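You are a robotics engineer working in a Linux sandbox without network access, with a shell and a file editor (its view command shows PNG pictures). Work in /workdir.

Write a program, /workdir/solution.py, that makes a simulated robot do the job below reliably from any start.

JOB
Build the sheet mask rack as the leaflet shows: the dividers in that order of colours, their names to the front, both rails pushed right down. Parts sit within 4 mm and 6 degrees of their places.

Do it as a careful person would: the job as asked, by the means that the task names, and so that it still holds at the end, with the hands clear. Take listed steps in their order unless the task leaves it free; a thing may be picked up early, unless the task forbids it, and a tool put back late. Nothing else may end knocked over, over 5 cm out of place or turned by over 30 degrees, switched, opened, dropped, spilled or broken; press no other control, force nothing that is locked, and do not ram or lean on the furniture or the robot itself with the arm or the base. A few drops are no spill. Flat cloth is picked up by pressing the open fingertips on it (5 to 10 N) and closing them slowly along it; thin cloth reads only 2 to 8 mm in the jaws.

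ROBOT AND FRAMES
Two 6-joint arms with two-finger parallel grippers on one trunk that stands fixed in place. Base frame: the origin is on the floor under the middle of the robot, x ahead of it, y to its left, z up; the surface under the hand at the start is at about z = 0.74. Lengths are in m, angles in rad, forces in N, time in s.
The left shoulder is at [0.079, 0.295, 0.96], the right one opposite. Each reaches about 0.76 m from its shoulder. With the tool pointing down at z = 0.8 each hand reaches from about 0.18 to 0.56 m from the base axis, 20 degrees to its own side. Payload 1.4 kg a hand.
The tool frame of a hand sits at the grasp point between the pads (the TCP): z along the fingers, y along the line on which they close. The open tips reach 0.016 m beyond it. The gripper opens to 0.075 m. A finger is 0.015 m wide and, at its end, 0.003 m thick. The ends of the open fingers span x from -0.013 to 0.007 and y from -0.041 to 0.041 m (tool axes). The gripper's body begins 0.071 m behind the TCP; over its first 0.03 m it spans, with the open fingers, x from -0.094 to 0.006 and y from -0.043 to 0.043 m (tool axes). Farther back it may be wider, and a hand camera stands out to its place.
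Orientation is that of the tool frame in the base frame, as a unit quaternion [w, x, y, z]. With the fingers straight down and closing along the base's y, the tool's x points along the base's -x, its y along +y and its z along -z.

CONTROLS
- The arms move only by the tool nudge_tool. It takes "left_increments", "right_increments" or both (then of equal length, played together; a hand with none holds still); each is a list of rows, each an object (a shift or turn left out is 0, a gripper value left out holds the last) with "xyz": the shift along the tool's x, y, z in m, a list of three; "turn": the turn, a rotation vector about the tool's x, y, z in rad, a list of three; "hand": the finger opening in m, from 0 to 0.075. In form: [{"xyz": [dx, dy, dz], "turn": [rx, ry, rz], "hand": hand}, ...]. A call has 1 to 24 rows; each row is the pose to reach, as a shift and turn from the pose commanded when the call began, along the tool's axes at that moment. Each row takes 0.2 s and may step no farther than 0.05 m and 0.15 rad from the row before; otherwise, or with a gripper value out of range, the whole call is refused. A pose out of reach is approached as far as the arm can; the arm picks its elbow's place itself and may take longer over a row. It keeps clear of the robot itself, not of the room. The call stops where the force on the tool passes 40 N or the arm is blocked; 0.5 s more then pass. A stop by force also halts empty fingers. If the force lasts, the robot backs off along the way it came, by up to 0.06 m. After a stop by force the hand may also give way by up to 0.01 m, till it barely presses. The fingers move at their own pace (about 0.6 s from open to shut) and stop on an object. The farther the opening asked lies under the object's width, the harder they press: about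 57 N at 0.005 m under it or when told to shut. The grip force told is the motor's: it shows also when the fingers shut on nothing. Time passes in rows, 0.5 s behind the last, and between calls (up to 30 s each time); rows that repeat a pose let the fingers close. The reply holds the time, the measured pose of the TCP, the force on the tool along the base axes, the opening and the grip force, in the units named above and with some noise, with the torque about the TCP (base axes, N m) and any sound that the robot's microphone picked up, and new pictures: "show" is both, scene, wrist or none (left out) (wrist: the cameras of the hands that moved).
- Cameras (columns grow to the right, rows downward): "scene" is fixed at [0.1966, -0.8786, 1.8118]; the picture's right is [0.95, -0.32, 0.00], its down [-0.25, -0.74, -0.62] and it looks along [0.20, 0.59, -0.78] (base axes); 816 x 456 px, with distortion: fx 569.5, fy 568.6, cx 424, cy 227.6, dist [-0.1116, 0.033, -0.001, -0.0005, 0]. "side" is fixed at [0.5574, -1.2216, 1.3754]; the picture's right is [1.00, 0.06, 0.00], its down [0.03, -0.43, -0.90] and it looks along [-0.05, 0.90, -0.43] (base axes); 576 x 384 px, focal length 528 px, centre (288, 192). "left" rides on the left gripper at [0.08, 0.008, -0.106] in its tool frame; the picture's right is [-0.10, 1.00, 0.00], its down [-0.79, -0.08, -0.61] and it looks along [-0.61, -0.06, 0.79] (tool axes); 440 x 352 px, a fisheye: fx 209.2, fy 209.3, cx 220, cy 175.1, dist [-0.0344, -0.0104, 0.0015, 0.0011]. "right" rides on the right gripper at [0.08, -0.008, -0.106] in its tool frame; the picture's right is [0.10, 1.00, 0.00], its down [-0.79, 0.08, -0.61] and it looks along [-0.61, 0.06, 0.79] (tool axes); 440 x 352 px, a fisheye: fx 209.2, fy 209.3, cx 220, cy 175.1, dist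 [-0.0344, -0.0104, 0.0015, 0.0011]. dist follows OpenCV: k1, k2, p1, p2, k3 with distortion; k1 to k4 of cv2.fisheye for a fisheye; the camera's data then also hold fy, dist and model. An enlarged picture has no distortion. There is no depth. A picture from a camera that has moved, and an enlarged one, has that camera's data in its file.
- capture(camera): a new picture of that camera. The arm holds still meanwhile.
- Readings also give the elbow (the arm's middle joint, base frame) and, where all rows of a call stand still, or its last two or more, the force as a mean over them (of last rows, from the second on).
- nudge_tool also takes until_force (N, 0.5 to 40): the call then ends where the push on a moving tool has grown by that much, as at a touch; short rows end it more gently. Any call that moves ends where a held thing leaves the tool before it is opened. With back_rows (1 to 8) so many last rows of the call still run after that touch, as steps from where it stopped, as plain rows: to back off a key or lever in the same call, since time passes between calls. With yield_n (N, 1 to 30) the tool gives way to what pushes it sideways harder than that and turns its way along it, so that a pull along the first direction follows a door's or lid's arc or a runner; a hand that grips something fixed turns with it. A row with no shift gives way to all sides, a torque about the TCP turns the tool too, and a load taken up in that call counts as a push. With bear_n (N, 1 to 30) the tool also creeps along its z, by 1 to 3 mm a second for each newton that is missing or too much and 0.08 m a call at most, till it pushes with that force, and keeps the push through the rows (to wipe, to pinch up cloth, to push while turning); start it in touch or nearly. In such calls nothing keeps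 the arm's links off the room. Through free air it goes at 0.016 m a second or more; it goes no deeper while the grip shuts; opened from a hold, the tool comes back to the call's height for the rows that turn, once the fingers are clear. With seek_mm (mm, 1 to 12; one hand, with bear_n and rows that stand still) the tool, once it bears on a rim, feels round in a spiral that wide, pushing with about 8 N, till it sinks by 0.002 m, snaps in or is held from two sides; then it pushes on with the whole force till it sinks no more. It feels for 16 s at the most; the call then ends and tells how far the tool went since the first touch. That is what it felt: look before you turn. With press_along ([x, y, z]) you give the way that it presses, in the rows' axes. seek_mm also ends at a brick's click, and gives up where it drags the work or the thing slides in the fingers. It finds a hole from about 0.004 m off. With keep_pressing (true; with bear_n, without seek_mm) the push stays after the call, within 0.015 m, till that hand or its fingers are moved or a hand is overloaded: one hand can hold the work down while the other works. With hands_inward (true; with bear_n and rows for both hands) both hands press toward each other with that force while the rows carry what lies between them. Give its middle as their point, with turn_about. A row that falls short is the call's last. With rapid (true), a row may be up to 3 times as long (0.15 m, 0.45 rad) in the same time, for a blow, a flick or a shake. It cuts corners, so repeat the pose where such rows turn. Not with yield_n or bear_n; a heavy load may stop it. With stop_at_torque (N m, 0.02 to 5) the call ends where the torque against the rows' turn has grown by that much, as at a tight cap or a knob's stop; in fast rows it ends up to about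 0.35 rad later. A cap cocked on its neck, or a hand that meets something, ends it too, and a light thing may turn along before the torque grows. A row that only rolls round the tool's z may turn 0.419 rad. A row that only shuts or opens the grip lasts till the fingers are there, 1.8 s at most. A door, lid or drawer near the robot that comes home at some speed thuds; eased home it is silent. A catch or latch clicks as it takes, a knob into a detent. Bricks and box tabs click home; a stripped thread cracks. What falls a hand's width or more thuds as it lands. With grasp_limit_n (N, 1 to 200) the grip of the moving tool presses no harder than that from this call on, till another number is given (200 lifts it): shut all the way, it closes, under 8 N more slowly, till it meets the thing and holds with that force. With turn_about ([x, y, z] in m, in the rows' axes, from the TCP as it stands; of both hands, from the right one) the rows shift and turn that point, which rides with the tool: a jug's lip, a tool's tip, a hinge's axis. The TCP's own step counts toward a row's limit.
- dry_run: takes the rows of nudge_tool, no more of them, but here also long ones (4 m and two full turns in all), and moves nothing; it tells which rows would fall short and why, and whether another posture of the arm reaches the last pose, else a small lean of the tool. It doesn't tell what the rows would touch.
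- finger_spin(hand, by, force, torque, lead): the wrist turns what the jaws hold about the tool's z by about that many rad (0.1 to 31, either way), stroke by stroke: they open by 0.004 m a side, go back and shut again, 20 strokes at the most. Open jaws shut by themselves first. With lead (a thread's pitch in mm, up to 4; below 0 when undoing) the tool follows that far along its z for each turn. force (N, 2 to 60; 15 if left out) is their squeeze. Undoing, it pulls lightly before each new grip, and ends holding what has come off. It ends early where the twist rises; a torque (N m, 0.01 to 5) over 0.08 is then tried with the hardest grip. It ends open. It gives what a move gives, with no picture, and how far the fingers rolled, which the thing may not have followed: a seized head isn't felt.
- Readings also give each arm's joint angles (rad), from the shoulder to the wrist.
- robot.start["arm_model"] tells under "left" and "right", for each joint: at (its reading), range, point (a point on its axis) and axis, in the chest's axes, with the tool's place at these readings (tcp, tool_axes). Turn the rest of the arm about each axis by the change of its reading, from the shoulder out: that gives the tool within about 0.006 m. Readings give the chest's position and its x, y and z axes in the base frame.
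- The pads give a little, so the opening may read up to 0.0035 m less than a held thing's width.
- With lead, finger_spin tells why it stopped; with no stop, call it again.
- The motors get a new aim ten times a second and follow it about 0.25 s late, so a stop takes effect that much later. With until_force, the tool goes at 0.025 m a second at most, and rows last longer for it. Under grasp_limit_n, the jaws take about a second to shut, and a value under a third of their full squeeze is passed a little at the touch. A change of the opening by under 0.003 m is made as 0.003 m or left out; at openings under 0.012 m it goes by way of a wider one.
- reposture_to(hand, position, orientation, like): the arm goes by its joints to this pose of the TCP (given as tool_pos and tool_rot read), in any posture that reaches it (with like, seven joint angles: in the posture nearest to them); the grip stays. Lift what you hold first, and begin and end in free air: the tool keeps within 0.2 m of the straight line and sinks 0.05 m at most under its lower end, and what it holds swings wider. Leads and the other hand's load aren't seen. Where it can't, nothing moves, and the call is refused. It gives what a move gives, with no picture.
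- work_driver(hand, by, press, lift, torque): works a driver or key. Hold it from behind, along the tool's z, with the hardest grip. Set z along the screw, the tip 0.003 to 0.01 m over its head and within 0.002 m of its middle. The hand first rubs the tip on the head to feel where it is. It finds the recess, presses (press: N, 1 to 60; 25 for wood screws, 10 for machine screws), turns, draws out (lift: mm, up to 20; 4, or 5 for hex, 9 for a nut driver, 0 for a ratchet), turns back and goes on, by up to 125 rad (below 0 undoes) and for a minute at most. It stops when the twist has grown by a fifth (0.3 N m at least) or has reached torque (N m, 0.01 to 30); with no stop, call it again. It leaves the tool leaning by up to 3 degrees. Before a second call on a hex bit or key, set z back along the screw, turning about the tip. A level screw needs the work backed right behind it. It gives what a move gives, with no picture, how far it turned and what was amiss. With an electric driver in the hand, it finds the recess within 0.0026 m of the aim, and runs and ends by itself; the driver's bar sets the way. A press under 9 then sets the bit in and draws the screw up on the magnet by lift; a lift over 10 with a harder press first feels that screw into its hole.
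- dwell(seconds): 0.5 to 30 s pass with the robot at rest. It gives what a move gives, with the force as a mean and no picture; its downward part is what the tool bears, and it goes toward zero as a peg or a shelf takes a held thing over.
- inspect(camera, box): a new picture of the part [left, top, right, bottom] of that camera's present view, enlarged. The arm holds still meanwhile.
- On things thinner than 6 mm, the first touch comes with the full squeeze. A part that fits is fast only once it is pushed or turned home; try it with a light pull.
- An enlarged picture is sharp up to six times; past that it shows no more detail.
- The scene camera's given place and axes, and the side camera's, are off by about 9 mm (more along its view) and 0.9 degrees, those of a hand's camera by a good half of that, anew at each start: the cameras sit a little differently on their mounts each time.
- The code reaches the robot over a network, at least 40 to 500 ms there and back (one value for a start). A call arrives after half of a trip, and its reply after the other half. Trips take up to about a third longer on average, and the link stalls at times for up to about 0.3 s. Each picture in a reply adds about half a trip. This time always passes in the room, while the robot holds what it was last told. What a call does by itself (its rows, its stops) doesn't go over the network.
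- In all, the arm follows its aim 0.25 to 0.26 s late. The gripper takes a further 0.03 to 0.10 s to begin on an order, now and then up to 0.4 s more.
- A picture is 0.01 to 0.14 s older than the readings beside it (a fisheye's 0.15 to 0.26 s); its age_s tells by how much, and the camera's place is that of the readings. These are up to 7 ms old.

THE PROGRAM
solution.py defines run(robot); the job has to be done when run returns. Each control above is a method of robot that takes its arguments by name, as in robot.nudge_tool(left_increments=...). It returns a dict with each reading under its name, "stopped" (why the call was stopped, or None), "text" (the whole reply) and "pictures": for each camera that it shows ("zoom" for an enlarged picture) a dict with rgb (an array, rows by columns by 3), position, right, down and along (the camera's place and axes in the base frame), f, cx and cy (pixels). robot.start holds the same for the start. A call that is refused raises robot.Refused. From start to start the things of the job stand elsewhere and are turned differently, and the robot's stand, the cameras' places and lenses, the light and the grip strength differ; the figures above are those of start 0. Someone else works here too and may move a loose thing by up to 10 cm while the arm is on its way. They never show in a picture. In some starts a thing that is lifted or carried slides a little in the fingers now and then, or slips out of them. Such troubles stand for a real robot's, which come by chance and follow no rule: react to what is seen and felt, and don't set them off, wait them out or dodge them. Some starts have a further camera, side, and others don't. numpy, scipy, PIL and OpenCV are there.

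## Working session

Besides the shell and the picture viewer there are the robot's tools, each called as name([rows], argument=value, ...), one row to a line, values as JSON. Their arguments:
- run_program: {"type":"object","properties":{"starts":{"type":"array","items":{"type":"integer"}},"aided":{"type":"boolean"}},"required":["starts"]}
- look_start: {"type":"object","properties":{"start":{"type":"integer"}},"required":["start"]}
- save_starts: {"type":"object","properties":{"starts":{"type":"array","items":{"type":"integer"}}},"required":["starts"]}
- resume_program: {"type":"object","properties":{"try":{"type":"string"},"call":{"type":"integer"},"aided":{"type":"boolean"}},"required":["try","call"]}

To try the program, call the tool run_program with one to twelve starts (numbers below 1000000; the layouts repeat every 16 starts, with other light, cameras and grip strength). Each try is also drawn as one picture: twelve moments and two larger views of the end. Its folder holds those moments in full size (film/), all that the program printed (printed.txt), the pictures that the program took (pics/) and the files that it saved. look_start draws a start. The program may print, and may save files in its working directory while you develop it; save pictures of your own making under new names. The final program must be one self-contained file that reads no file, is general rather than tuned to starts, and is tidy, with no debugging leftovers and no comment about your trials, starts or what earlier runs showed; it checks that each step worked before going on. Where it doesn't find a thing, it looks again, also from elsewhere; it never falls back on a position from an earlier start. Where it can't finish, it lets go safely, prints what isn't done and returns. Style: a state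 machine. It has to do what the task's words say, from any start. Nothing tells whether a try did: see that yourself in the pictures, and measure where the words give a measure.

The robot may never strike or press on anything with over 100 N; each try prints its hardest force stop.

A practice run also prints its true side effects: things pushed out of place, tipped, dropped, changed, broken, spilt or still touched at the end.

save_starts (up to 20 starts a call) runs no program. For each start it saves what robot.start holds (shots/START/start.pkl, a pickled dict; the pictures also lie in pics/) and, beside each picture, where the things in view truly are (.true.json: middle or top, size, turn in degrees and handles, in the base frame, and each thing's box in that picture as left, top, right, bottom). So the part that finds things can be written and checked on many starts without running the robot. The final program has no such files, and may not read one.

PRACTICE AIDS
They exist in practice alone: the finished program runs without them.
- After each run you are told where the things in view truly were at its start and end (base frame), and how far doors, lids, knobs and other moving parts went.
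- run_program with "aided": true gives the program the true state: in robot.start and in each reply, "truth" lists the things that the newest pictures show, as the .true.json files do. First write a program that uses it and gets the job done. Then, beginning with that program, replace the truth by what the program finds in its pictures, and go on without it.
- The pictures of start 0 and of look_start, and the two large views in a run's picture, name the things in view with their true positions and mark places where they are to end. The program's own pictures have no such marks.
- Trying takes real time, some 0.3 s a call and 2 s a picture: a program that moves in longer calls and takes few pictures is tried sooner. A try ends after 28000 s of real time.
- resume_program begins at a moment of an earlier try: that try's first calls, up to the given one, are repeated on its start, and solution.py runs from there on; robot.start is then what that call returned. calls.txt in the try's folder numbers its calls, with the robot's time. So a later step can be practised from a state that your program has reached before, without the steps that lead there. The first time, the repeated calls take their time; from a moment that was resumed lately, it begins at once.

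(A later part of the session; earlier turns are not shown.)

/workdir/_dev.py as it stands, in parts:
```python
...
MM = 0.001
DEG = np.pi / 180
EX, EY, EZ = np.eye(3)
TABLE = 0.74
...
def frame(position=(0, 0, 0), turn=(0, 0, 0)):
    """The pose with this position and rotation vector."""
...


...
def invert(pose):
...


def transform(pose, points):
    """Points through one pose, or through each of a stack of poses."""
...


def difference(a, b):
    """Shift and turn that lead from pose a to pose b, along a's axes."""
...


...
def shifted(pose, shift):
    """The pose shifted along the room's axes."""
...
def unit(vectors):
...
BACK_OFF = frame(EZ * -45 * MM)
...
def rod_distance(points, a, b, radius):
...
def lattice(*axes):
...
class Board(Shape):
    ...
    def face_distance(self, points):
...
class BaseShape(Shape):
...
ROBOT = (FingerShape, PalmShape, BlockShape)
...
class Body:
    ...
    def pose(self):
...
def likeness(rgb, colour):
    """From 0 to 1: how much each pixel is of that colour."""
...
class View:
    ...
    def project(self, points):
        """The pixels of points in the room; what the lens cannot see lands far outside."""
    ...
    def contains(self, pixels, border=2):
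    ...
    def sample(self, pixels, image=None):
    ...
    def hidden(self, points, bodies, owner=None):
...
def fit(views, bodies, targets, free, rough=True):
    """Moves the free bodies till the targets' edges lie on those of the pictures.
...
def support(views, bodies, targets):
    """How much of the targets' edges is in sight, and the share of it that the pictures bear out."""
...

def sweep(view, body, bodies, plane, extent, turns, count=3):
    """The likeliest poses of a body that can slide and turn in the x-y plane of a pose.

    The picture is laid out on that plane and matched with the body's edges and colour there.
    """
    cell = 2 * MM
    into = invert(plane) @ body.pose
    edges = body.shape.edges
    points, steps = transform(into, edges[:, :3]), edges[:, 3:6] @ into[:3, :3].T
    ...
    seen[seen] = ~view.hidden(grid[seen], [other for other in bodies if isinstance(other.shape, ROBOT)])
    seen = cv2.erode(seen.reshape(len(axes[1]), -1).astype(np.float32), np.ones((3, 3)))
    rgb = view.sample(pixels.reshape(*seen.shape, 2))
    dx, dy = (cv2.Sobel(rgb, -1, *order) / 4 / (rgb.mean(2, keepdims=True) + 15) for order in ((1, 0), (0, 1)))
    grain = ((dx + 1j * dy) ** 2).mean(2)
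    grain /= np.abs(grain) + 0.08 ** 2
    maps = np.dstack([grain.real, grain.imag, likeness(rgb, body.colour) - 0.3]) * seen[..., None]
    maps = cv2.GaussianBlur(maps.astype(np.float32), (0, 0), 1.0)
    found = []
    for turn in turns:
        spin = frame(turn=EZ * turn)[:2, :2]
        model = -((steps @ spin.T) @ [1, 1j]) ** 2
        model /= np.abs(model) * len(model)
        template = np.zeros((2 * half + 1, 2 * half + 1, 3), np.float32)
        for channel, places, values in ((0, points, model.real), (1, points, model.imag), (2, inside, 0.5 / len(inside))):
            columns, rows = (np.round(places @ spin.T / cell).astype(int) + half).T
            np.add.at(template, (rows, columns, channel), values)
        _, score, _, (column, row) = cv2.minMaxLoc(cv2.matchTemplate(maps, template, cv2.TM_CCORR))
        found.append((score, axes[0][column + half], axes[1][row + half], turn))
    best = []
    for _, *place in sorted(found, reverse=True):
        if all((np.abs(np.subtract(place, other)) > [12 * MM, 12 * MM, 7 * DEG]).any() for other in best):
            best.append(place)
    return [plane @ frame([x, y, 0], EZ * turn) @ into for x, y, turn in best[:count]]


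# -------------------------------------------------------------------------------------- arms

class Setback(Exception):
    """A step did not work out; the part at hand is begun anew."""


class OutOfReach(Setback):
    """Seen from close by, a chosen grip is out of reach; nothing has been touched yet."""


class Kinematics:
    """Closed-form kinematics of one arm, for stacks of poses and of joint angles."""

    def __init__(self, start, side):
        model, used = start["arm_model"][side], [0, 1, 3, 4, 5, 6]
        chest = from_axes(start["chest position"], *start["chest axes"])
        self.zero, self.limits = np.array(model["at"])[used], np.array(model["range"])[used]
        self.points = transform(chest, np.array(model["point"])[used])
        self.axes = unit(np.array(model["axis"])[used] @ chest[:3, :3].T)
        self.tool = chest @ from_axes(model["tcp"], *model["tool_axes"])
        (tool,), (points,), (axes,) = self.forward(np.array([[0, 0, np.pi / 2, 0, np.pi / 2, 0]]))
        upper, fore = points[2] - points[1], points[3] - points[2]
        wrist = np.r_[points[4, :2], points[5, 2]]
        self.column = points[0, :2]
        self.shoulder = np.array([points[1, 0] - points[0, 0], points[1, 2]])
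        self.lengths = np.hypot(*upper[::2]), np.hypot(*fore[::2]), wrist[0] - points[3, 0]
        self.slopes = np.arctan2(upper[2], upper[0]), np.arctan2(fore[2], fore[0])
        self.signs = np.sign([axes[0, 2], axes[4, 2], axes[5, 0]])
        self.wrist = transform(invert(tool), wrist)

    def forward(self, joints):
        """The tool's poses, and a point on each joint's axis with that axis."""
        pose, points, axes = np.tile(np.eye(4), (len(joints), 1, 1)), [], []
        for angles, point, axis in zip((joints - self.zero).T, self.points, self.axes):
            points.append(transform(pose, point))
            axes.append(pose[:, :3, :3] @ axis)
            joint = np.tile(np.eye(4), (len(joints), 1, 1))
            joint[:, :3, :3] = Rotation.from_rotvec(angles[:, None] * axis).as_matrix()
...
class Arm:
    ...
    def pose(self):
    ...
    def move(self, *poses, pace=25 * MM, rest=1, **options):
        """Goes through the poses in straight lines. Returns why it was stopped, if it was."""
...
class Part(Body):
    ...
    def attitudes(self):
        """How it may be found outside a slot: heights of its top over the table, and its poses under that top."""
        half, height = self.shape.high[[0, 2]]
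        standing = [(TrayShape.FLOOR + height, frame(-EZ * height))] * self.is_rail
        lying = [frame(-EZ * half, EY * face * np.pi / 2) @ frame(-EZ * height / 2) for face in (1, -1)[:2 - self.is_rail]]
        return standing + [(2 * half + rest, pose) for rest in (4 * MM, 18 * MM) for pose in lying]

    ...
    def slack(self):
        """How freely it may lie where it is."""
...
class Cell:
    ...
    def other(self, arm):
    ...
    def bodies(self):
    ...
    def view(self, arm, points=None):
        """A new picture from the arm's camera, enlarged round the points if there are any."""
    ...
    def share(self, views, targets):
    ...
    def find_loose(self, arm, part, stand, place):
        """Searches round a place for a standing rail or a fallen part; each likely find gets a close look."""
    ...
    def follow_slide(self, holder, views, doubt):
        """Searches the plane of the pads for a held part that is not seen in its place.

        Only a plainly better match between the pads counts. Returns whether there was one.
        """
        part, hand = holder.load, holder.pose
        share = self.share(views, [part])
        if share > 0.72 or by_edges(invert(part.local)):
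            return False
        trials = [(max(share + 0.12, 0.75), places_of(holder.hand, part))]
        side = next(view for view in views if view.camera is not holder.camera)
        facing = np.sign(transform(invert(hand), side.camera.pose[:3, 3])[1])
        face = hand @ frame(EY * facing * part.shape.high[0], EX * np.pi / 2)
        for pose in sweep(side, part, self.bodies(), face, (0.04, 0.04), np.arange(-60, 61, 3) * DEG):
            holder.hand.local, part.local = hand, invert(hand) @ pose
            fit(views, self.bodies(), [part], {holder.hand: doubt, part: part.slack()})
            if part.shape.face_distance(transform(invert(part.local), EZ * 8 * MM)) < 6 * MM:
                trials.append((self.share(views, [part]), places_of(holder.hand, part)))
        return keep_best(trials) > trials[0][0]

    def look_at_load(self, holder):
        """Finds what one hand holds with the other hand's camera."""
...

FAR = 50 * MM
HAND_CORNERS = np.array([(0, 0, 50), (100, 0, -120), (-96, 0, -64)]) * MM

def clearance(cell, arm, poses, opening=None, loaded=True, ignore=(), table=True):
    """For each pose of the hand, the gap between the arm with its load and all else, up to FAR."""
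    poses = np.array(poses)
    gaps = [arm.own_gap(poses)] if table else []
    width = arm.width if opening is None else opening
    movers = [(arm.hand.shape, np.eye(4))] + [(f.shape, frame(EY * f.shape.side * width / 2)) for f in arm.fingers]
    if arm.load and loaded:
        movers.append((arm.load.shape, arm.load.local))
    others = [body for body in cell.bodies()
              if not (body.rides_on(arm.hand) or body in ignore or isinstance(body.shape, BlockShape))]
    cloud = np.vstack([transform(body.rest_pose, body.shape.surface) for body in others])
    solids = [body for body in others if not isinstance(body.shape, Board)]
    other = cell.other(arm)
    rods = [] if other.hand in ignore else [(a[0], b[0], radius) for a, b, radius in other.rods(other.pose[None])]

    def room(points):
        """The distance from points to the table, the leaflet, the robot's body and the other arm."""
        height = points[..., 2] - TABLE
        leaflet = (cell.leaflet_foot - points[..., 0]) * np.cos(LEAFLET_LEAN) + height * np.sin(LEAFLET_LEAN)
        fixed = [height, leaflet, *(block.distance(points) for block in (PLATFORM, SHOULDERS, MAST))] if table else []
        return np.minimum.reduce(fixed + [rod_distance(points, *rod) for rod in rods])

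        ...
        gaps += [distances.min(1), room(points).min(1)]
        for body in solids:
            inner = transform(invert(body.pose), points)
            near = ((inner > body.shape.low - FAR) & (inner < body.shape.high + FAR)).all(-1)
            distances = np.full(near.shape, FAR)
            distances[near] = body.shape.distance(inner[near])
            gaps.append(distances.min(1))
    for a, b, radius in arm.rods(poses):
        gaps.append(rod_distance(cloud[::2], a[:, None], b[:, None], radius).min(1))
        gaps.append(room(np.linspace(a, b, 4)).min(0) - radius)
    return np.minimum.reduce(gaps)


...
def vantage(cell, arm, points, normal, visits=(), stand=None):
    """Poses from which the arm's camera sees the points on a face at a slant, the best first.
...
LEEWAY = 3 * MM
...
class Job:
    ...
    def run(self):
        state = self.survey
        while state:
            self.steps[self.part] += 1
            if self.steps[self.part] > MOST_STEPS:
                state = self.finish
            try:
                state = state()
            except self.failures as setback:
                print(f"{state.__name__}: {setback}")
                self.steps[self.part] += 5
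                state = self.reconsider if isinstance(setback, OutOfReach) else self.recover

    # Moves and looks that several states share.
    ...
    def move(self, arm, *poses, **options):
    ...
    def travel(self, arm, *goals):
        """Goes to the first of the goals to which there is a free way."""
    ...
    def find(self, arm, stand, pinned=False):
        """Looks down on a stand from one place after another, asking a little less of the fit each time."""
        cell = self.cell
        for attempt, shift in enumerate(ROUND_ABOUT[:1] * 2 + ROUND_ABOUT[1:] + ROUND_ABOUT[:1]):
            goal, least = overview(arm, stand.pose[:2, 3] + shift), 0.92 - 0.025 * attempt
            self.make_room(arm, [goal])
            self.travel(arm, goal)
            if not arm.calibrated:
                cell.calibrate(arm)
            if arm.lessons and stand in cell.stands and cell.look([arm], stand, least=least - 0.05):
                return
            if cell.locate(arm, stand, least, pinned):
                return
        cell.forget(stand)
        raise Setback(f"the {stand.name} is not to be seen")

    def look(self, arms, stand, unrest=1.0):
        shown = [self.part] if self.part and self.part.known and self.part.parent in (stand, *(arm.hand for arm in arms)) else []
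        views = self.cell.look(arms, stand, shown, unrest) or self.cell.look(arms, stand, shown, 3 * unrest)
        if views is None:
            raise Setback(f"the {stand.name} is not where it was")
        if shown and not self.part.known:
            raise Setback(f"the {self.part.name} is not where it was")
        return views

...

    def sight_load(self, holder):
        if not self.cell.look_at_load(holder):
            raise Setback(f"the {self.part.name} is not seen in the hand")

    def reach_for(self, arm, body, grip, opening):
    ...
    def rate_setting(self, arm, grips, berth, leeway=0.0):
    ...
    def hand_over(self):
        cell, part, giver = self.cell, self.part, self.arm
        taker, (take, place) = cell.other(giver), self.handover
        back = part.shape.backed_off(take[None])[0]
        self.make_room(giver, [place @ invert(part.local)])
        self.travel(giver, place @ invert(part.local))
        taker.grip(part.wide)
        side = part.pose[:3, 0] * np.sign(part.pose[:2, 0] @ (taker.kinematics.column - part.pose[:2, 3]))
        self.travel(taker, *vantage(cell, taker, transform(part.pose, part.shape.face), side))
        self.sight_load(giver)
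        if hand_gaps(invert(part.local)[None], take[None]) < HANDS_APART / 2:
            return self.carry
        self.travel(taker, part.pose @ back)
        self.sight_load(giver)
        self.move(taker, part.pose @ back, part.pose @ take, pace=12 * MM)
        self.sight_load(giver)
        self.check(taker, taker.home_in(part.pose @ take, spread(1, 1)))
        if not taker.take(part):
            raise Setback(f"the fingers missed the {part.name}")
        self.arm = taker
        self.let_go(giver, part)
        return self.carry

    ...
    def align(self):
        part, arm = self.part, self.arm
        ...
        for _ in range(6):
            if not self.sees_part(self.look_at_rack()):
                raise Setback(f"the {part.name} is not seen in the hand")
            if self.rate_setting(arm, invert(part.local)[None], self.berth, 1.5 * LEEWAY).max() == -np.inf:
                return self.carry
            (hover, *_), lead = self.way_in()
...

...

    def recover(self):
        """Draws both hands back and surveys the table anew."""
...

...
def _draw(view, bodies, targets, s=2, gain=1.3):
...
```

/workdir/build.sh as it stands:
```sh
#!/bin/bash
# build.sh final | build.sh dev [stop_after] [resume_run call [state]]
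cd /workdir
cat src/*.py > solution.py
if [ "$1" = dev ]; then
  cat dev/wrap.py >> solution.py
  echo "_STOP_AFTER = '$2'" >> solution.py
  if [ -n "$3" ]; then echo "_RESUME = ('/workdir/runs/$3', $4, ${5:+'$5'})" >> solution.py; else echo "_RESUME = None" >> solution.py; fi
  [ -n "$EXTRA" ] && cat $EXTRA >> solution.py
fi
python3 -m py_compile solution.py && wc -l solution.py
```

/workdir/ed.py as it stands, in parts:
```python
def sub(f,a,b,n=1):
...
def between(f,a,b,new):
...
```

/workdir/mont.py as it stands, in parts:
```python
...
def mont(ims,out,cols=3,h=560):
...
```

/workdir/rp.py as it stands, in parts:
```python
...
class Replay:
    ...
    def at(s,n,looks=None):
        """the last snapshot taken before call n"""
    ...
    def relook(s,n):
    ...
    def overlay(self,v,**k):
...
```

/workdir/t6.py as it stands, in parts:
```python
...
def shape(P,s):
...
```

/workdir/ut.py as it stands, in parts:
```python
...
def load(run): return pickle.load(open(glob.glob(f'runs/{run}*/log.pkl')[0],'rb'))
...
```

```bash
cd /workdir && python3 - <<'E'
import pickle,numpy as np
from scipy.spatial.transform import Rotation as Ro
L=pickle.load(open('/workdir/runs/032_start99/log.pkl','rb'))
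for n in range(76,98):
    r=L['calls'][n][2]
    p=np.array(r['right_tool_pos']);q=r['right_tool_rot'];R=Ro.from_quat([*q[1:],q[0]])
    for t in r.get('truth',[]):
        if 'back' in t['name']: print(n,r['t'],np.round(R.inv().apply(t['centre']-p)*1e3),t['tilt'],t['foot_top_z'],r['right_finger_force'],[ (t['centre'],t['yaw']) for t in r['truth'] if 'right file' in t['name']])
E
python3 slips.py 024_start45 | cut -c1-400; grep -n -E "olive|Setback|: the" runs/024_start45/trace.txt | cut -c1-140 | head -12
```

```text
76 116.8 [-12.   9.  25.] 5 [0.744, 0.879] 0.1 [([0.419, -0.352, 0.75], -100.0)]
77 118.3 [-12.   3.  25.] 0 [0.744, 0.879] 55.4 [([0.419, -0.352, 0.75], -100.0)]
78 119.9 [-13.   3.  26.] 0 [0.77, 0.905] 54.9 [([0.419, -0.352, 0.75], -100.0)]
79 125.3 [-28.   2.  77.] 2 [0.772, 0.913] 55.1 [([0.419, -0.352, 0.75], -100.0)]
80 126.3 [-27.   2.  77.] 2 [0.768, 0.909] 55.4 [([0.419, -0.352, 0.75], -100.0)]
81 132.1 [-27.   2.  77.] 2 [0.768, 0.909] 54.5 [([0.419, -0.352, 0.75], -100.0)]
82 134.7 [-27.   2.  77.] 2 [0.768, 0.909] 55.3 [([0.419, -0.352, 0.75], -100.0)]
024_start45 11 42:back  15mm t+8 z0.93; 77:olive 58mm t+10 z0.99; 214:pomeg 19mm t+16 z0.87; 301:aloe  11mm t+56 z0.98; 329:aloe  8mm t+137 z0.98; 352:aloe  11mm t+211 z0.98; 376:aloe  11mm t+284 z0.99; 429:notch OUT t+2 z0.80; 516:notch 7mm t+8 z0.89
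32: 64 t132 cpu35 PLAN olive divider right 
33: 64 t132 cpu38 PICK olive divider left y+30 z56 h-1 l-45
37: 76 t164 cpu41 CARRY olive divider left y+29 z55 h-1 l-45
38: 76 t164 cpu43 HAND_OVER olive divider left y+29 z55 h-1 l-45
42: 90 t203 cpu49 CARRY olive divider right y-45 z96 h-1 l+30
43: 90 t203 cpu49 APPROACH olive divider right y-45 z96 h-1 l+30
44: 92 t213 cpu50 ALIGN olive divider right y-45 z96 h-1 l+30
47: 98 t220 cpu53 INSERT olive divider right y-43 z97 h-1 l+30
49:101 t226 cpu55 RELEASE olive divider right y-44 z96 h-1 l+30
50:104 t235 cpu55 VERIFY olive divider right 
52:107 t236 cpu56 NEXT_PART olive divider right 
80:   call 169   (['right hand out of reach, approached as far as the arm can'], "row 9 (row 9: the arm would meet the robot's body; short bTraceback (most recent call last):
  File "<stdin>", line 6, in <module>
KeyError: 'right_tool_pos'
```

```bash
cd /workdir && cat ed.py && cat > /tmp/e1.py <<'E'
from ed import *
sub('f','''FAR = 50 * MM
''','''# The gap beyond which more room is no better, and the room that the robot itself keeps round its arms.
FAR, GUARD = 50 * MM, 40 * MM
''')
sub('f','''    cloud = np.vstack([transform(body.rest_pose, body.shape.surface) for body in others])
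''','''    cloud = np.vstack([transform(body.rest_pose, body.shape.surface) for body in others])
    guards = np.concatenate([np.full(len(body.shape.surface), GUARD * isinstance(body.shape, ROBOT)) for body in others])
''')
sub('f','[(a[0], b[0], radius) for a, b, radius in other.rods','[(a[0], b[0], radius + GUARD) for a, b, radius in other.rods')
sub('f','rod_distance(cloud[::2], a[:, None], b[:, None], radius).min(1)','rod_distance(cloud[::2], a[:, None], b[:, None], radius + guards[::2]).min(1)')
sub('e','face, (0.04, 0.04), np.arange(-60, 61, 3)','face, (0.065, 0.065), np.arange(-60, 61, 3)')
sub('e','for rest in (4 * MM, 18 * MM) for pose in lying','for rest in (3 * MM, 20 * MM) for pose in lying')
sub('d','''class Kinematics:''','''class LoadUnseen(Setback):
    """The fingers still hold the part, but it is not seen where it was in them."""


class Kinematics:''')
sub('g','''                state = self.reconsider if isinstance(setback, OutOfReach) else self.recover
''','''                state = {OutOfReach: self.reconsider, LoadUnseen: self.regain}.get(type(setback), self.recover)
''')
sub('g','''    def sight_load(self, holder):
        if not self.cell.look_at_load(holder):
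            raise Setback(f"the {self.part.name} is not seen in the hand")
''','''    def face_load(self, holder):
        """Takes the other hand's camera to where it sees a face of what this hand holds."""
        part, watcher = holder.load, self.cell.other(holder)
        side = part.pose[:3, 0] * np.sign(part.pose[:2, 0] @ (watcher.kinematics.column - part.pose[:2, 3]))
        self.travel(watcher, *vantage(self.cell, watcher, transform(part.pose, part.shape.face), side))

    def sight_load(self, holder):
        if not self.cell.look_at_load(holder):
            raise LoadUnseen(f"the {self.part.name} is not seen in the hand")
''')
sub('g','''        side = part.pose[:3, 0] * np.sign(part.pose[:2, 0] @ (taker.kinematics.column - part.pose[:2, 3]))
        self.travel(taker, *vantage(cell, taker, transform(part.pose, part.shape.face), side))
''','''        self.face_load(giver)
''')
sub('g','''                raise Setback(f"the {part.name} is not seen in the hand")
''','''                raise LoadUnseen(f"the {part.name} is not seen in the hand")
''')
sub('g','''    def recover(self):''','''    def regain(self):
        """Finds a part that has slid far in the fingers, before it is carried anywhere."""
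        cell, holder = self.cell, self.arm
        watcher = cell.other(holder)
        if clearance(cell, watcher, [watcher.pose])[0] < 25 * MM:
            self.move(watcher, watcher.pose @ BACK_OFF, pace=8 * MM)
        if clearance(cell, holder, [holder.pose])[0] < FAR:
            self.move(holder, shifted(holder.pose, EZ * 30 * MM), pace=8 * MM)
        for _ in range(3):
            cell.setbacks += 1
            self.face_load(holder)
            if cell.look_at_load(holder):
                return self.carry
        raise Setback(f"the {self.part.name} is not to be seen in the hand")

    def recover(self):''')
sub('g','''            if arm.lessons and stand in cell.stands and cell.look([arm], stand, least=least - 0.05):
                return
''','''            if arm.lessons and stand in cell.stands and self.find_again(arm, stand, least - 0.05):
                return
''')
sub('g','''    def look(self, arms, stand, unrest=1.0):''','''    def find_again(self, arm, stand, least):
        """Whether the stand is where it was, perhaps partly under a part that has been dropped."""
        if self.cell.look([arm], stand, least=least):
            return True
        if self.part not in self.lost_at or self.part.known:
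            return False
        self.cell.find_loose(arm, self.part, stand, stand.pose[:2, 3])
        return self.part.known and self.cell.look([arm], stand, least=least)

    def look(self, arms, stand, unrest=1.0):''')
E
python3 /tmp/e1.py && python3 rp.py 032_start99 84 && sed -n 1,200p dev/wrap.py | grep -n -E "_STATES|setbacks|gave up|survey" | head
```

```text
def sub(f,a,b,n=1):
    f='/workdir/src/'+{'a':'a_geometry','b':'b_shapes','c':'c_vision','d':'d_arm','e':'e_cell','f':'f_planner','g':'g_job'}[f]+'.py'
    s=open(f).read(); assert s.count(a)>=1,(f,a); assert n!=1 or s.count(a)==1,('many',a); open(f,'w').write(s.replace(a,b))
def between(f,a,b,new):
    f='/workdir/src/'+{'a':'a_geometry','b':'b_shapes','c':'c_vision','d':'d_arm','e':'e_cell','f':'f_planner','g':'g_job'}[f]+'.py'
    s=open(f).read(); i=s.index(a); j=s.index(b,i); open(f,'w').write(s[:i]+new+s[j:])
84 cell.look True
115:            if name == "recover" and (cell.setbacks > 3 or rec.n > 1100):
116:                print("dev: gave up"); return None
124:    for name in _STATES:
164:_STATES = ("survey next_part plan pick carry hand_over approach align insert release press verify search draw_nearer recover "
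184:            survey, first = job.survey, getattr(job, _RESUME[2] if len(_RESUME) > 2 else name)
186:                job.survey = survey
188:            job.survey = once
```

```bash
cd /workdir && sed -i 's/draw_nearer recover "/draw_nearer recover regain "/' dev/wrap.py && sed -n 160,168p dev/wrap.py && cat > /tmp/t.py <<'E'
from rp import *
R=Replay('032_start99');t=time.process_time();name,res,views=R.relook(84);c=R.cell;p=c.plates[0]
print(bool(res),time.process_time()-t,c.share(views,[p]),np.round(transform(p.pose,[0,0,.0675]),3),np.round(invert(p.local)[:3,3],3))
job=R.job
print(job.rate_setting(job.arm,invert(p.local)[None],job.berth,1.5*LEEWAY))
E
python3 - < /tmp/t.py
```

```text
    for name in _LOOKS:
        if hasattr(cell, name): wrap_look(name)


_STATES = ("survey next_part plan pick carry hand_over approach align insert release press verify search draw_nearer recover regain "
           "tidy_up look_over straighten put_back retrieve finish").split()
_LOOKS = "calibrate locate take_stock look look_at_load find_loose".split()


True 2.9996894910000003 0.5306488101873342 [ 0.48 -0.1   0.9 ] [0.   0.   0.09]
[[-0.03]]
```

```bash
cd /workdir && cat > /tmp/t.py <<'E'
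from rp import *
R=Replay('032_start99');name,res,views=R.relook(84);c=R.cell;part=c.plates[0];holder=c.arms['right']
hand=holder.pose;side=views[0];l0=part.local
facing = np.sign(transform(invert(hand), side.camera.pose[:3, 3])[1])
face = hand @ frame(EY * facing * part.shape.high[0], EX * np.pi / 2)
ims=[]
for pose in sweep(side, part, c.bodies(), face, (0.065, 0.065), np.arange(-60, 61, 3) * DEG):
    part.local=invert(hand)@pose
    print('sweep',np.round(difference(l0,part.local)*[1e3,1e3,1e3,57,57,57],1))
    fit(views, c.bodies(), [part], {part: part.slack()})
    print('  fit',np.round(difference(l0,part.local)*[1e3,1e3,1e3,57,57,57],1),[np.round(support([v],c.bodies(),[part]),2) for v in views],c.share(views,[part]),part.shape.face_distance(transform(invert(part.local), EZ * 8 * MM)))
    ims.append(R.overlay(side))
mont(ims[:2],'/workdir/v/a.png',2,700)
E
python3 - < /tmp/t.py
```

```text
sweep [ -1.7  -0.1 -64.5   0.   -0.    0. ]
  fit [ -0.4  -0.9 -64.   -0.7   1.1   0.1] [array([113.19,   0.95]), array([24.28,  0.87])] 0.9476310478308645 0.00925000011920929
sweep [ -1.7  -5.6 -62.7  -9.    0.1   0.2]
  fit [ -0.4  -1.2 -63.9  -0.9   1.1   0. ] [array([113.17,   0.95]), array([24.28,  0.87])] 0.9455823425040925 0.00925000011920929
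sweep [ -1.7   4.6 -68.6   9.   -0.1  -0.2]
  fit [ -1.6   4.2 -68.8   4.3   1.5  -0.2] [array([117.21,   0.62]), array([22.13,  0.77])] 0.6510739515718484 0.013750000856816769
```

```bash
cd /workdir && python3 - <<'E'
from ed import *
sub('e','transform(invert(part.local), EZ * 8 * MM)) < 6 * MM:','transform(invert(part.local), lattice([0], [0], [0, 15]) * MM)).min() < 6 * MM:')
E
./build.sh dev olive 032_start99 82
```

```text
2435 solution.py
```

resume_program(try="032_start99", call=82, aided=true)

```text
start 99: the program ran to its end; ended at 256 s after 69 calls; force stops 0; side effects: none; picture: runs/033_start99/film.png
truly, at the start (base frame, m): grooved base middle [0.425, -0.104, 0.751], turned -92.0 degrees; back plate middle [0.542, -0.375, 0.811], turned -100.0 degrees; olive divider middle [0.488, 0.223, 0.801], turned -93.0 degrees; cucumber divider middle [0.492, -0.366, 0.801], turned -100.0 degrees; blueberry divider middle [0.443, 0.225, 0.801], turned -93.0 degrees; pomegranate divider middle [0.406, -0.35, 0.795], turned -100.0 degrees; honey divider middle [0.536, 0.22, 0.795], turned -93.0 degrees; aloe divider middle [0.45, -0.358, 0.795], turned -100.0 degrees; notched rail middle [0.339, 0.231, 0.755], turned -3.0 degrees; notched rail middle [0.345, -0.339, 0.755], turned -10.0 degrees; right file tray middle [0.435, -0.355, 0.75], turned -100.0 degrees; left file tray middle [0.431, 0.226, 0.75], turned -93.0 degrees
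truly, at the end (base frame, m): grooved base middle [0.425, -0.104, 0.751], turned -92.0 degrees; back plate middle [0.513, -0.108, 0.814], turned -92.0 degrees; olive divider middle [0.484, -0.107, 0.804], turned -92.0 degrees; cucumber divider middle [0.474, -0.362, 0.801], turned -100.0 degrees; blueberry divider middle [0.443, 0.225, 0.801], turned -93.0 degrees; pomegranate divider middle [0.387, -0.346, 0.795], turned -100.0 degrees; honey divider middle [0.536, 0.22, 0.795], turned -93.0 degrees; aloe divider middle [0.431, -0.354, 0.795], turned -100.0 degrees; notched rail middle [0.339, 0.231, 0.755], turned -3.0 degrees; notched rail middle [0.329, -0.336, 0.755], turned -10.0 degrees; right file tray middle [0.419, -0.352, 0.75], turned -100.0 degrees; rack leaflet middle [0.748, 0.025, 0.873], turned -79.0 degrees; left file tray middle [0.431, 0.226, 0.75], turned -93.0 degrees
```

```bash
cd /workdir && cut -c1-190 runs/033_start99/trace.txt | head -14; cat > exp/x40.py <<'E'
E
sed -n 108,122p dev/wrap.py; ./build.sh dev olive 032_start99 96
```

```text
 82 t135 cpu1 ALIGN back plate right y+0 z98 h+1 l-15
      84 look ok base 1.9/0.2 Rhand 2.3/0.9 Lhand 2.6/3.3 load 54.4/1.9 [l 356 0.98] (113 0.94) [r 412 0.98] (24 0.87) off [-23.84  -5.01  23.87  -2.15   0.75   1.08]
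      87 look ok base 1.7/0.2 Rhand 0.4/0.5 Lhand 0.9/0.3 load 0.5/0.3 [l 418 0.97] (121 0.93) [r 535 0.99] (25 0.93) off [-1.04  3.52 24.99  3.76  0.45 -0.17]
      91 look ok base 0.9/0.2 Rhand 0.3/0.2 Lhand 0.8/0.2 load 0.2/0.1 [l 417 0.96] (120 0.94) [r 554 0.99] (25 0.92) off [ 0.16  4.06 23.17  4.3  -0.06  0.09]
 91 t143 cpu5 INSERT back plate right y+2 z152 h+1 l-17
      94 look ok base 1.1/0.4 Rhand 0.6/0.2 Lhand 1.8/0.4 load 0.8/0.3 [l 410 0.98] (90 0.92) [r 567 0.97] (25 0.92) off [-0.33 -0.2   0.44  0.46  0.2  -0.13]
 94 t149 cpu6 RELEASE back plate right y+2 z152 h+1 l-17
 98 t156 cpu6 VERIFY back plate right 
      101 look ok base 0.5/0.0 Rhand 4.1/0.4 Lhand 0.1/0.2 [l 506 0.96] [r 664 0.95] off [ 0.11  0.05 -0.    0.    2.19  0.23]
101 t158 cpu7 NEXT_PART back plate right 
101 t158 cpu7 PLAN olive divider right 
101 t158 cpu8 PICK olive divider left y+30 z56 h-1 l-45
      105 look ok Ltray 1.1/0.4 Lhand 5.1/2.5 [l 377 0.94]
      107 look ok Ltray 2.4/0.1 Lhand 0.8/0.3 [l 421 0.94]
    cell = job.cell
    def wrap_state(name):
        inner = getattr(job, name)
        def state(*a, **k):
            rec.log["snaps"].append((rec.n, name, (), _snapshot(job)))
            if name == "next_part" and _STOP_AFTER and job.part and job.part.placed and job.part.name.startswith(_STOP_AFTER):
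                return None
            if name == "recover" and (cell.setbacks > 3 or rec.n > 1100):
                print("dev: gave up"); return None
            held = job.part and isinstance(getattr(job.part.parent, "shape", None), PalmShape)
            print("%3d t%.0f cpu%.0f %s %s %s %s" % (rec.n, rec.t, _time.process_time(), name.upper(), job.part.name if job.part else "", job.arm.side if job.arm else "",
                  _desc(invert(job.part.local)) if held else _desc(job.grasp) if name == "pick" else
                  {s.name: round(d / MM) for s, d in job.pulls.items()} if name == "draw_nearer" else ""), flush=True)
            return inner(*a, **k)
        state.__name__ = name
2435 solution.py
```

resume_program(try="032_start99", call=96, aided=true)

```text
start 99: the program ran to its end; ended at 1197 s after 739 calls; force stops 0; side effects: none; picture: runs/034_start99/film.png
truly, at the start (base frame, m): grooved base middle [0.425, -0.104, 0.751], turned -92.0 degrees; back plate middle [0.542, -0.375, 0.811], turned -100.0 degrees; olive divider middle [0.488, 0.223, 0.801], turned -93.0 degrees; cucumber divider middle [0.492, -0.366, 0.801], turned -100.0 degrees; blueberry divider middle [0.443, 0.225, 0.801], turned -93.0 degrees; pomegranate divider middle [0.406, -0.35, 0.795], turned -100.0 degrees; honey divider middle [0.536, 0.22, 0.795], turned -93.0 degrees; aloe divider middle [0.45, -0.358, 0.795], turned -100.0 degrees; notched rail middle [0.339, 0.231, 0.755], turned -3.0 degrees; notched rail middle [0.345, -0.339, 0.755], turned -10.0 degrees; right file tray middle [0.435, -0.355, 0.75], turned -100.0 degrees; left file tray middle [0.431, 0.226, 0.75], turned -93.0 degrees
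truly, at the end (base frame, m): grooved base middle [0.425, -0.104, 0.751], turned -92.0 degrees; back plate middle [0.485, -0.261, 0.782], turned -70.0 degrees; olive divider middle [0.488, 0.223, 0.801], turned -93.0 degrees; cucumber divider middle [0.48, -0.394, 0.801], turned -92.0 degrees; blueberry divider middle [0.443, 0.225, 0.801], turned -93.0 degrees; pomegranate divider middle [0.382, -0.385, 0.795], turned -92.0 degrees; honey divider middle [0.536, 0.22, 0.795], turned -93.0 degrees; aloe divider middle [0.434, -0.397, 0.795], turned -92.0 degrees; notched rail middle [0.339, 0.231, 0.755], turned -3.0 degrees; notched rail middle [0.325, -0.38, 0.755], turned -2.0 degrees; right file tray middle [0.416, -0.384, 0.75], turned -92.0 degrees; left file tray middle [0.431, 0.226, 0.75], turned -93.0 degrees
search: the back plate is not to be seen
      777 find_loose FAIL at [ 263.01 -256.05  768.69] up [-1.   -0.01 -0.  ] [r 157 0.25]
      811 find_loose FAIL at [ 425.67 -282.2   753.28] up [ 0.98  0.16 -0.1 ] [r 133 0.48]
      831 find_loose FAIL at [ 281.15 -359.32  776.35] up [1.   0.   0.05] [r 150 0.55]
      834 look FAIL [r 243 0.39]
      835 look FAIL [r 243 0.39]
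search: the right tray is not where it was
dev: gave up
```

```bash
cd /workdir && cut -c1-170 runs/034_start99/trace.txt | head -42; ls runs/034_start99/film
```

```text
 96 t170 cpu1 RECOVER back plate right y+3 z88 h+1 l-16
 98 t175 cpu1 SURVEY back plate right y+3 z88 h+1 l-16
      101 look ok base 1.3/0.2 Rhand 1.5/0.1 [r 627 0.97]
      103 look FAIL [r 499 0.26]
      112 find_loose FAIL at [ 418.09 -283.78  760.98] up [ 0.99  0.12 -0.12] [r 88 0.54]
      114 locate FAIL Rtray 32.2/8.6 [r 481 0.34]
      116 look FAIL [r 478 0.45]
      121 find_loose FAIL at [ 352.97 -277.79  762.  ] up [1. 0. 0.] [r 45 0.40]
      123 locate FAIL Rtray 3.3/0.2 [r 463 0.43]
      125 look FAIL [r 483 0.34]
      129 find_loose FAIL at [ 237.62 -441.61  762.  ] up [1. 0. 0.] [r 123 0.43]
      131 locate FAIL Rtray 7.5/0.1 [r 338 0.58]
      133 look FAIL [r 461 0.35]
      142 find_loose FAIL at [ 444.29 -292.34  766.47] up [ 0.99  0.07 -0.16] [r 105 0.59]
      144 locate FAIL Rtray 7.0/0.1 [r 406 0.67]
      146 look ok Rtray 2.8/0.4 Rhand 12.3/1.1 [r 466 0.79]
      147 take_stock - Rhand 1.9/0.4 [r 449 0.77]
      151 look ok base 1.0/0.1 Lhand 1.0/0.2 [l 626 0.95]
      153 look ok Ltray 0.5/0.0 Lhand 0.6/0.3 [l 431 0.98]
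      154 take_stock - Lhand 0.4/0.1 [l 380 0.97]
155 t277 cpu64 NEXT_PART back plate right 
155 t277 cpu64 SEARCH back plate right 
      157 look ok base 3.4/0.4 Rhand 3.3/0.8 [r 561 0.97]
      166 find_loose FAIL at [ 571.93 -239.09  750.48] up [ 0.98 -0.17  0.02] [r 84 0.57]
      168 look ok base 3.3/0.1 Rhand 4.5/1.8 [r 517 0.98]
      169 take_stock - Rhand 0.3/0.1 [r 415 0.98]
      171 look ok Rtray 1.4/0.4 Rhand 2.6/0.9 [r 462 0.77]
      176 find_loose FAIL at [ 480.35 -325.53  758.53] up [ 1.   -0.04 -0.09] [r 108 0.43]
      178 look ok Rtray 4.1/1.2 Rhand 4.3/2.4 [r 433 0.82]
      179 take_stock - Rhand 1.1/0.4 [r 402 0.88]
      182 look ok Ltray 0.9/0.1 Lhand 0.3/0.1 [l 432 0.97]
      194 find_loose FAIL at [416.85 194.   762.  ] up [1. 0. 0.] [l 119 0.30]
      196 look ok Ltray 1.2/0.2 Lhand 1.8/1.0 [l 313 0.95]
      197 take_stock - Lhand 1.6/0.4 [l 308 0.95]
      200 look ok base 1.1/0.1 Rhand 1.1/0.4 [r 628 0.98]
      209 find_loose FAIL at [ 470.1  -176.46  758.41] up [ 1.   -0.05 -0.04] [r 113 0.43]
      211 look ok base 1.7/0.2 Rhand 2.4/1.4 [r 491 0.98]
      212 take_stock - Rhand 0.3/0.2 [r 400 0.98]
      214 look ok Rtray 4.0/0.1 Rhand 5.1/0.9 [r 405 0.78]
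      229 find_loose FAIL at [ 402.31 -274.81  758.79] up [ 1.    0.03 -0.05] [r 112 0.32]
      231 look ok Rtray 3.1/0.3 Rhand 3.1/1.5 [r 367 0.81]
      232 take_stock - Rhand 1.8/0.5 [r 367 0.83]
00_132s.png
01_171s.png
02_203s.png
03_256s.png
04_321s.png
05_375s.png
06_466s.png
07_546s.png
08_674s.png
09_831s.png
10_978s.png
11_1197s.png
```

```bash
cd /workdir && python3 - <<'E'
from rp import *
R=Replay('034_start99')
ims=[]
for n in (101,104,157):
    k=[k for (m,k) in R.files if m==n][0]
    ims.append(cv2.imread(R.files[n,k])[:,:,::-1].copy())
ims.append(cv2.imread('runs/034_start99/film/02_203s.png')[:,:,::-1].copy())
print([t for t in R.log['calls'][104][2]['truth'] if 'back' in t['name']])
mont(ims,'/workdir/v/a.png',2,520)
E
```

```text
[{'name': 'back plate', 'centre': [0.485, -0.261, 0.782], 'size': [0.158, 0.004, 0.135], 'yaw': -70.0, 'tilt': 100, 'foot_top_z': [0.729, 0.836]}]
```

View /workdir/v/a.png

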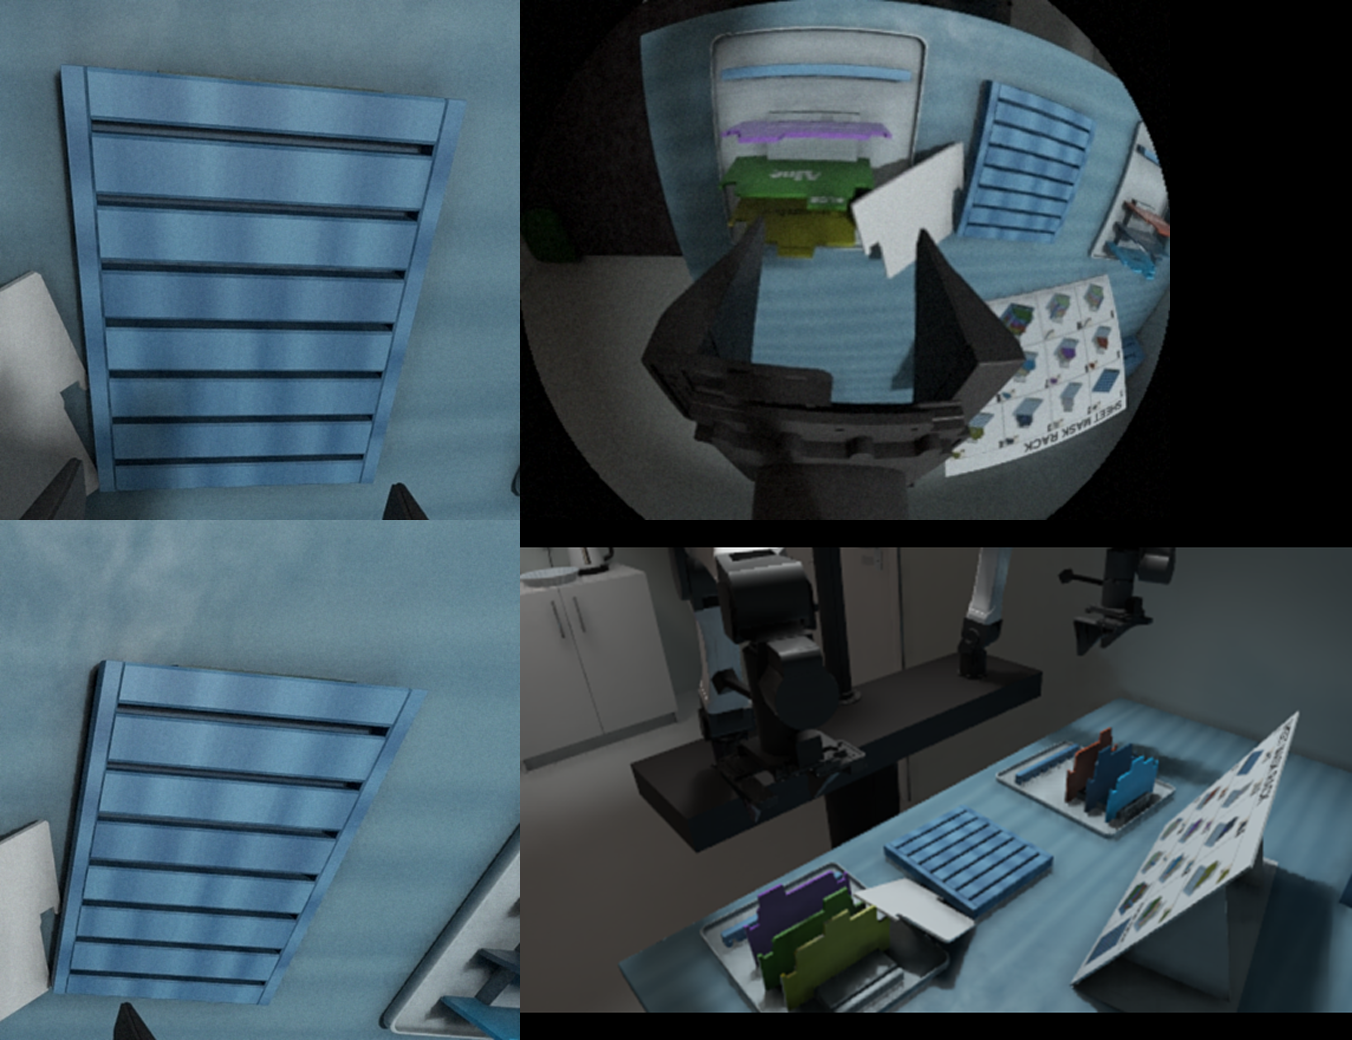

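```bash
cd /workdir
(./drysum.sh 0 2 4 6 7 8 12 13 14 15 > v/dry_guard.txt 2>&1 &) ; sleep 5
cat > /tmp/e2.py <<'E'
from ed import *
between('c','def sweep(view, body, bodies, plane, extent, turns, count=3):','    found = []\n','''def lay_out(view, body, bodies, plane, axes):
    """The picture on the x-y plane of a pose: its edges (at twice their angle) and the body's colour."""
    grid = transform(plane, np.stack([*np.meshgrid(*axes), np.zeros((len(axes[1]), len(axes[0])))], -1).reshape(-1, 3))
    pixels = view.project(grid)
    seen = view.contains(pixels)
    seen[seen] = ~view.hidden(grid[seen], [other for other in bodies if isinstance(other.shape, ROBOT)])
    seen = cv2.erode(seen.reshape(len(axes[1]), -1).astype(np.float32), np.ones((3, 3)))
    rgb = view.sample(pixels.reshape(*seen.shape, 2))
    dx, dy = (cv2.Sobel(rgb, -1, *order) / 4 / (rgb.mean(2, keepdims=True) + 15) for order in ((1, 0), (0, 1)))
    grain = ((dx + 1j * dy) ** 2).mean(2)
    grain /= np.abs(grain) + 0.08 ** 2
    return (np.dstack([grain.real, grain.imag, likeness(rgb, body.colour) - 0.3]) * seen[..., None]).astype(np.float32)


def sweep(view, body, bodies, plane, extent, turns, count=3):
    """The likeliest poses of a body that can slide and turn in the x-y plane of a pose."""
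    cell = 2 * MM
    into = invert(plane) @ body.pose
    edges = body.shape.edges
    points, steps = transform(into, edges[:, :3]), edges[:, 3:6] @ into[:3, :3].T
    flat = (np.abs(points[:, 2]) < 2.5 * MM) & (np.abs(steps[:, 2]) < 1 * MM)
    points, steps = points[flat, :2], steps[flat, :2]
    inside = transform(into, body.shape.face)[:, :2]
    half = int(np.linalg.norm(points, axis=1).max() / cell) + 3
    axes = [np.arange(-int(e / cell) - half, int(e / cell) + half + 1) * cell for e in extent]
    maps = cv2.GaussianBlur(lay_out(view, body, bodies, plane, axes), (0, 0), 1.0)
''')
sub('c','''    return [plane @ frame([x, y, 0], EZ * turn) @ into for x, y, turn in best[:count]]
''','''    return [plane @ frame([x, y, 0], EZ * turn) @ into for x, y, turn in best[:count]]


def rummage(view, body, bodies, place, count=4):
    """The likeliest poses of a plate that lies or leans anyhow near a place on the table.

    Many random poses are rated, and the best of them are then jolted ever more finely.
    """
    cell, half, random = 2 * MM, 130, np.random.default_rng(0)
    plane = frame([*place, TABLE + 30 * MM])
    maps = lay_out(view, body, bodies, plane, [np.arange(-half, half + 1) * cell] * 2)
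    eye, middle = view.camera.pose[:3, 3] - plane[:3, 3], body.shape.face.mean(0)
    rim = body.shape.edges[body.shape.edges[:, 6] > 0.9][::3]
    points = np.vstack([rim[:, :3], rim[:, :3] + rim[:, 3:6] / 2, body.shape.face[::5]]) - middle

    def poses_of(trials):
        """Trials hold x, y, the height of the lowest point and a quaternion."""
        poses = np.tile(np.eye(4), (len(trials), 1, 1))
        poses[:, :3, :3] = Rotation.from_quat(trials[:, 3:]).as_matrix()
        lowest = (poses[:, 2, :3] @ points[:len(rim)].T).min(1)
        poses[:, :3, 3] = np.c_[trials[:, :2], np.clip(trials[:, 2], 0, BaseShape.TOP) - lowest + TABLE - plane[2, 3]]
        return poses

    def rated(trials, blurred):
        poses = poses_of(trials)
        rays = transform(poses, points) - eye
        spots = (eye[:2] - rays[..., :2] * eye[2] / rays[..., 2:]) / cell + half
        found = cv2.remap(blurred, spots.astype(np.float32), None, cv2.INTER_LINEAR)
        steps = (spots[:, len(rim):2 * len(rim)] - spots[:, :len(rim)]) @ [1, 1j]
        edges = -(np.conj(steps ** 2) / (np.abs(steps) + 1e-9) * (found[:, :len(rim), :2] @ [1, 1j])).real.mean(1)
        facing = np.abs((poses[:, :3, 0] * unit(rays[:, -1])).sum(1))
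        return (edges + 0.3 * found[:, 2 * len(rim):, 2].mean(1)) * np.minimum(facing / 0.6, 1)

    trials = np.c_[random.uniform([-0.14, -0.14, 0], [0.14, 0.14, BaseShape.TOP], (300000, 3)), random.normal(size=(300000, 4))]
    trials[:, 3:] = unit(trials[:, 3:])
    blurred = cv2.GaussianBlur(maps, (0, 0), 3.5)
    scores = np.concatenate([rated(some, blurred) for some in np.split(trials, 30)])
    for size in np.geomspace(3.5, 0.8, 16):
        blurred = cv2.GaussianBlur(maps, (0, 0), size)
        trials = trials[np.argsort(-scores)[:int(300 * size)], None]
        trials = trials + random.normal(size=(len(trials), 16, 7)) * size * np.r_[[1 * MM] * 3, [0.008] * 4] * (np.arange(16) > 0)[:, None]
        scores = rated(trials.reshape(-1, 7), blurred).reshape(len(trials), -1)
        trials, scores = trials[np.arange(len(trials)), scores.argmax(1)], scores.max(1)
    best = []
    for pose in plane @ poses_of(trials[np.argsort(-scores)]) @ frame(-middle):
        if all(np.abs(transform(pose, rim[:, :3]) - transform(other, rim[:, :3])).max() > 25 * MM for other in best):
            best.append(pose)
    return best[:count]
''')
E
python3 /tmp/e2.py; cat > t48.py <<'E'
from rp import *
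import sys
ims=[]
for run,truth in (('034_start99',[0.485,-0.261,0.782]),('032_start99',[0.414,-0.182,0.765])):
    R=Replay(run);c=R.cell;part=c.plates[0]
    caps=[n for n,(nm,kw,r) in R.log['calls'].items() if nm=='capture' and n>99 and kw['camera']=='right'][:int(sys.argv[1])]
    for n in caps:
        R.at(n,True);part.known=False;arm=c.arms['right'];R.n=n-1
        v=c.view(arm);place=arm.pose[:2,3]+[.025,0]
        if np.abs(place-truth[:2]).max()>.15: continue
        t=time.process_time();poses=rummage(v,part,c.bodies(),place);out=[]
        for p in poses:
            part.parent,part.local=None,p
            out.append(int(1e3*np.linalg.norm(transform(p,[0,0,.0675])-truth)))
        part.local=poses[0];part.known=True
        print(run,n,np.round(place-truth[:2],2),'%.1fs'%(time.process_time()-t),out,np.round(poses[0][:3,0],2))
        ims.append(_dev._draw(v,c.bodies(),[part]))
mont(ims[:9],'/workdir/v/a.png',3,440)
E
sed -i 's/^from rp import \*/from rp import *\nimport _dev/' t48.py; python3 t48.py 9
```

```text
034_start99 104 [-0.07 -0.09] 8.5s [24, 14, 14, 34] [-0.    0.56  0.83]
034_start99 113 [-0.07 -0.09] 8.9s [21, 13, 34, 48] [0.   0.54 0.84]
034_start99 117 [-0.07 -0.12] 9.2s [24, 169, 15, 169] [-0.    0.54  0.84]
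034_start99 122 [-0.07 -0.12] 8.7s [26, 16, 170, 171] [0.   0.54 0.84]
034_start99 134 [-0.1 -0. ] 8.8s [17, 16, 42, 34] [-0.01  0.59  0.81]
034_start99 143 [-0.1 -0. ] 8.8s [16, 14, 40, 26] [-0.01  0.58  0.82]
034_start99 158 [-0.05  0.02] 8.8s [6, 8, 28, 34] [-0.    0.53  0.85]
032_start99 102 [0.01 0.03] 9.0s [3, 3, 2, 13] [ 0.03 -0.02 -1.  ]
032_start99 106 [0.01 0.04] 9.3s [4, 4, 5, 11] [ 0.03 -0.01 -1.  ]
032_start99 110 [-0.09  0.08] 9.1s [6, 6, 12, 9] [ 0.01 -0.03  1.  ]
032_start99 118 [-0.02 -0.04] 9.3s [8, 8, 10, 10] [ 0.01 -0.02 -1.  ]
032_start99 122 [0.04 0.08] 9.1s [5, 3, 8, 17] [ 0.02 -0.03 -1.  ]
032_start99 126 [0.01 0.04] 8.5s [3, 1, 7, 8] [ 0.01 -0.01 -1.  ]
032_start99 131 [0.   0.04] 8.5s [3, 1, 6, 11] [-0.02 -0.    1.  ]
032_start99 135 [0.01 0.04] 8.5s [3, 2, 8, 6] [-0.03 -0.04  1.  ]
```

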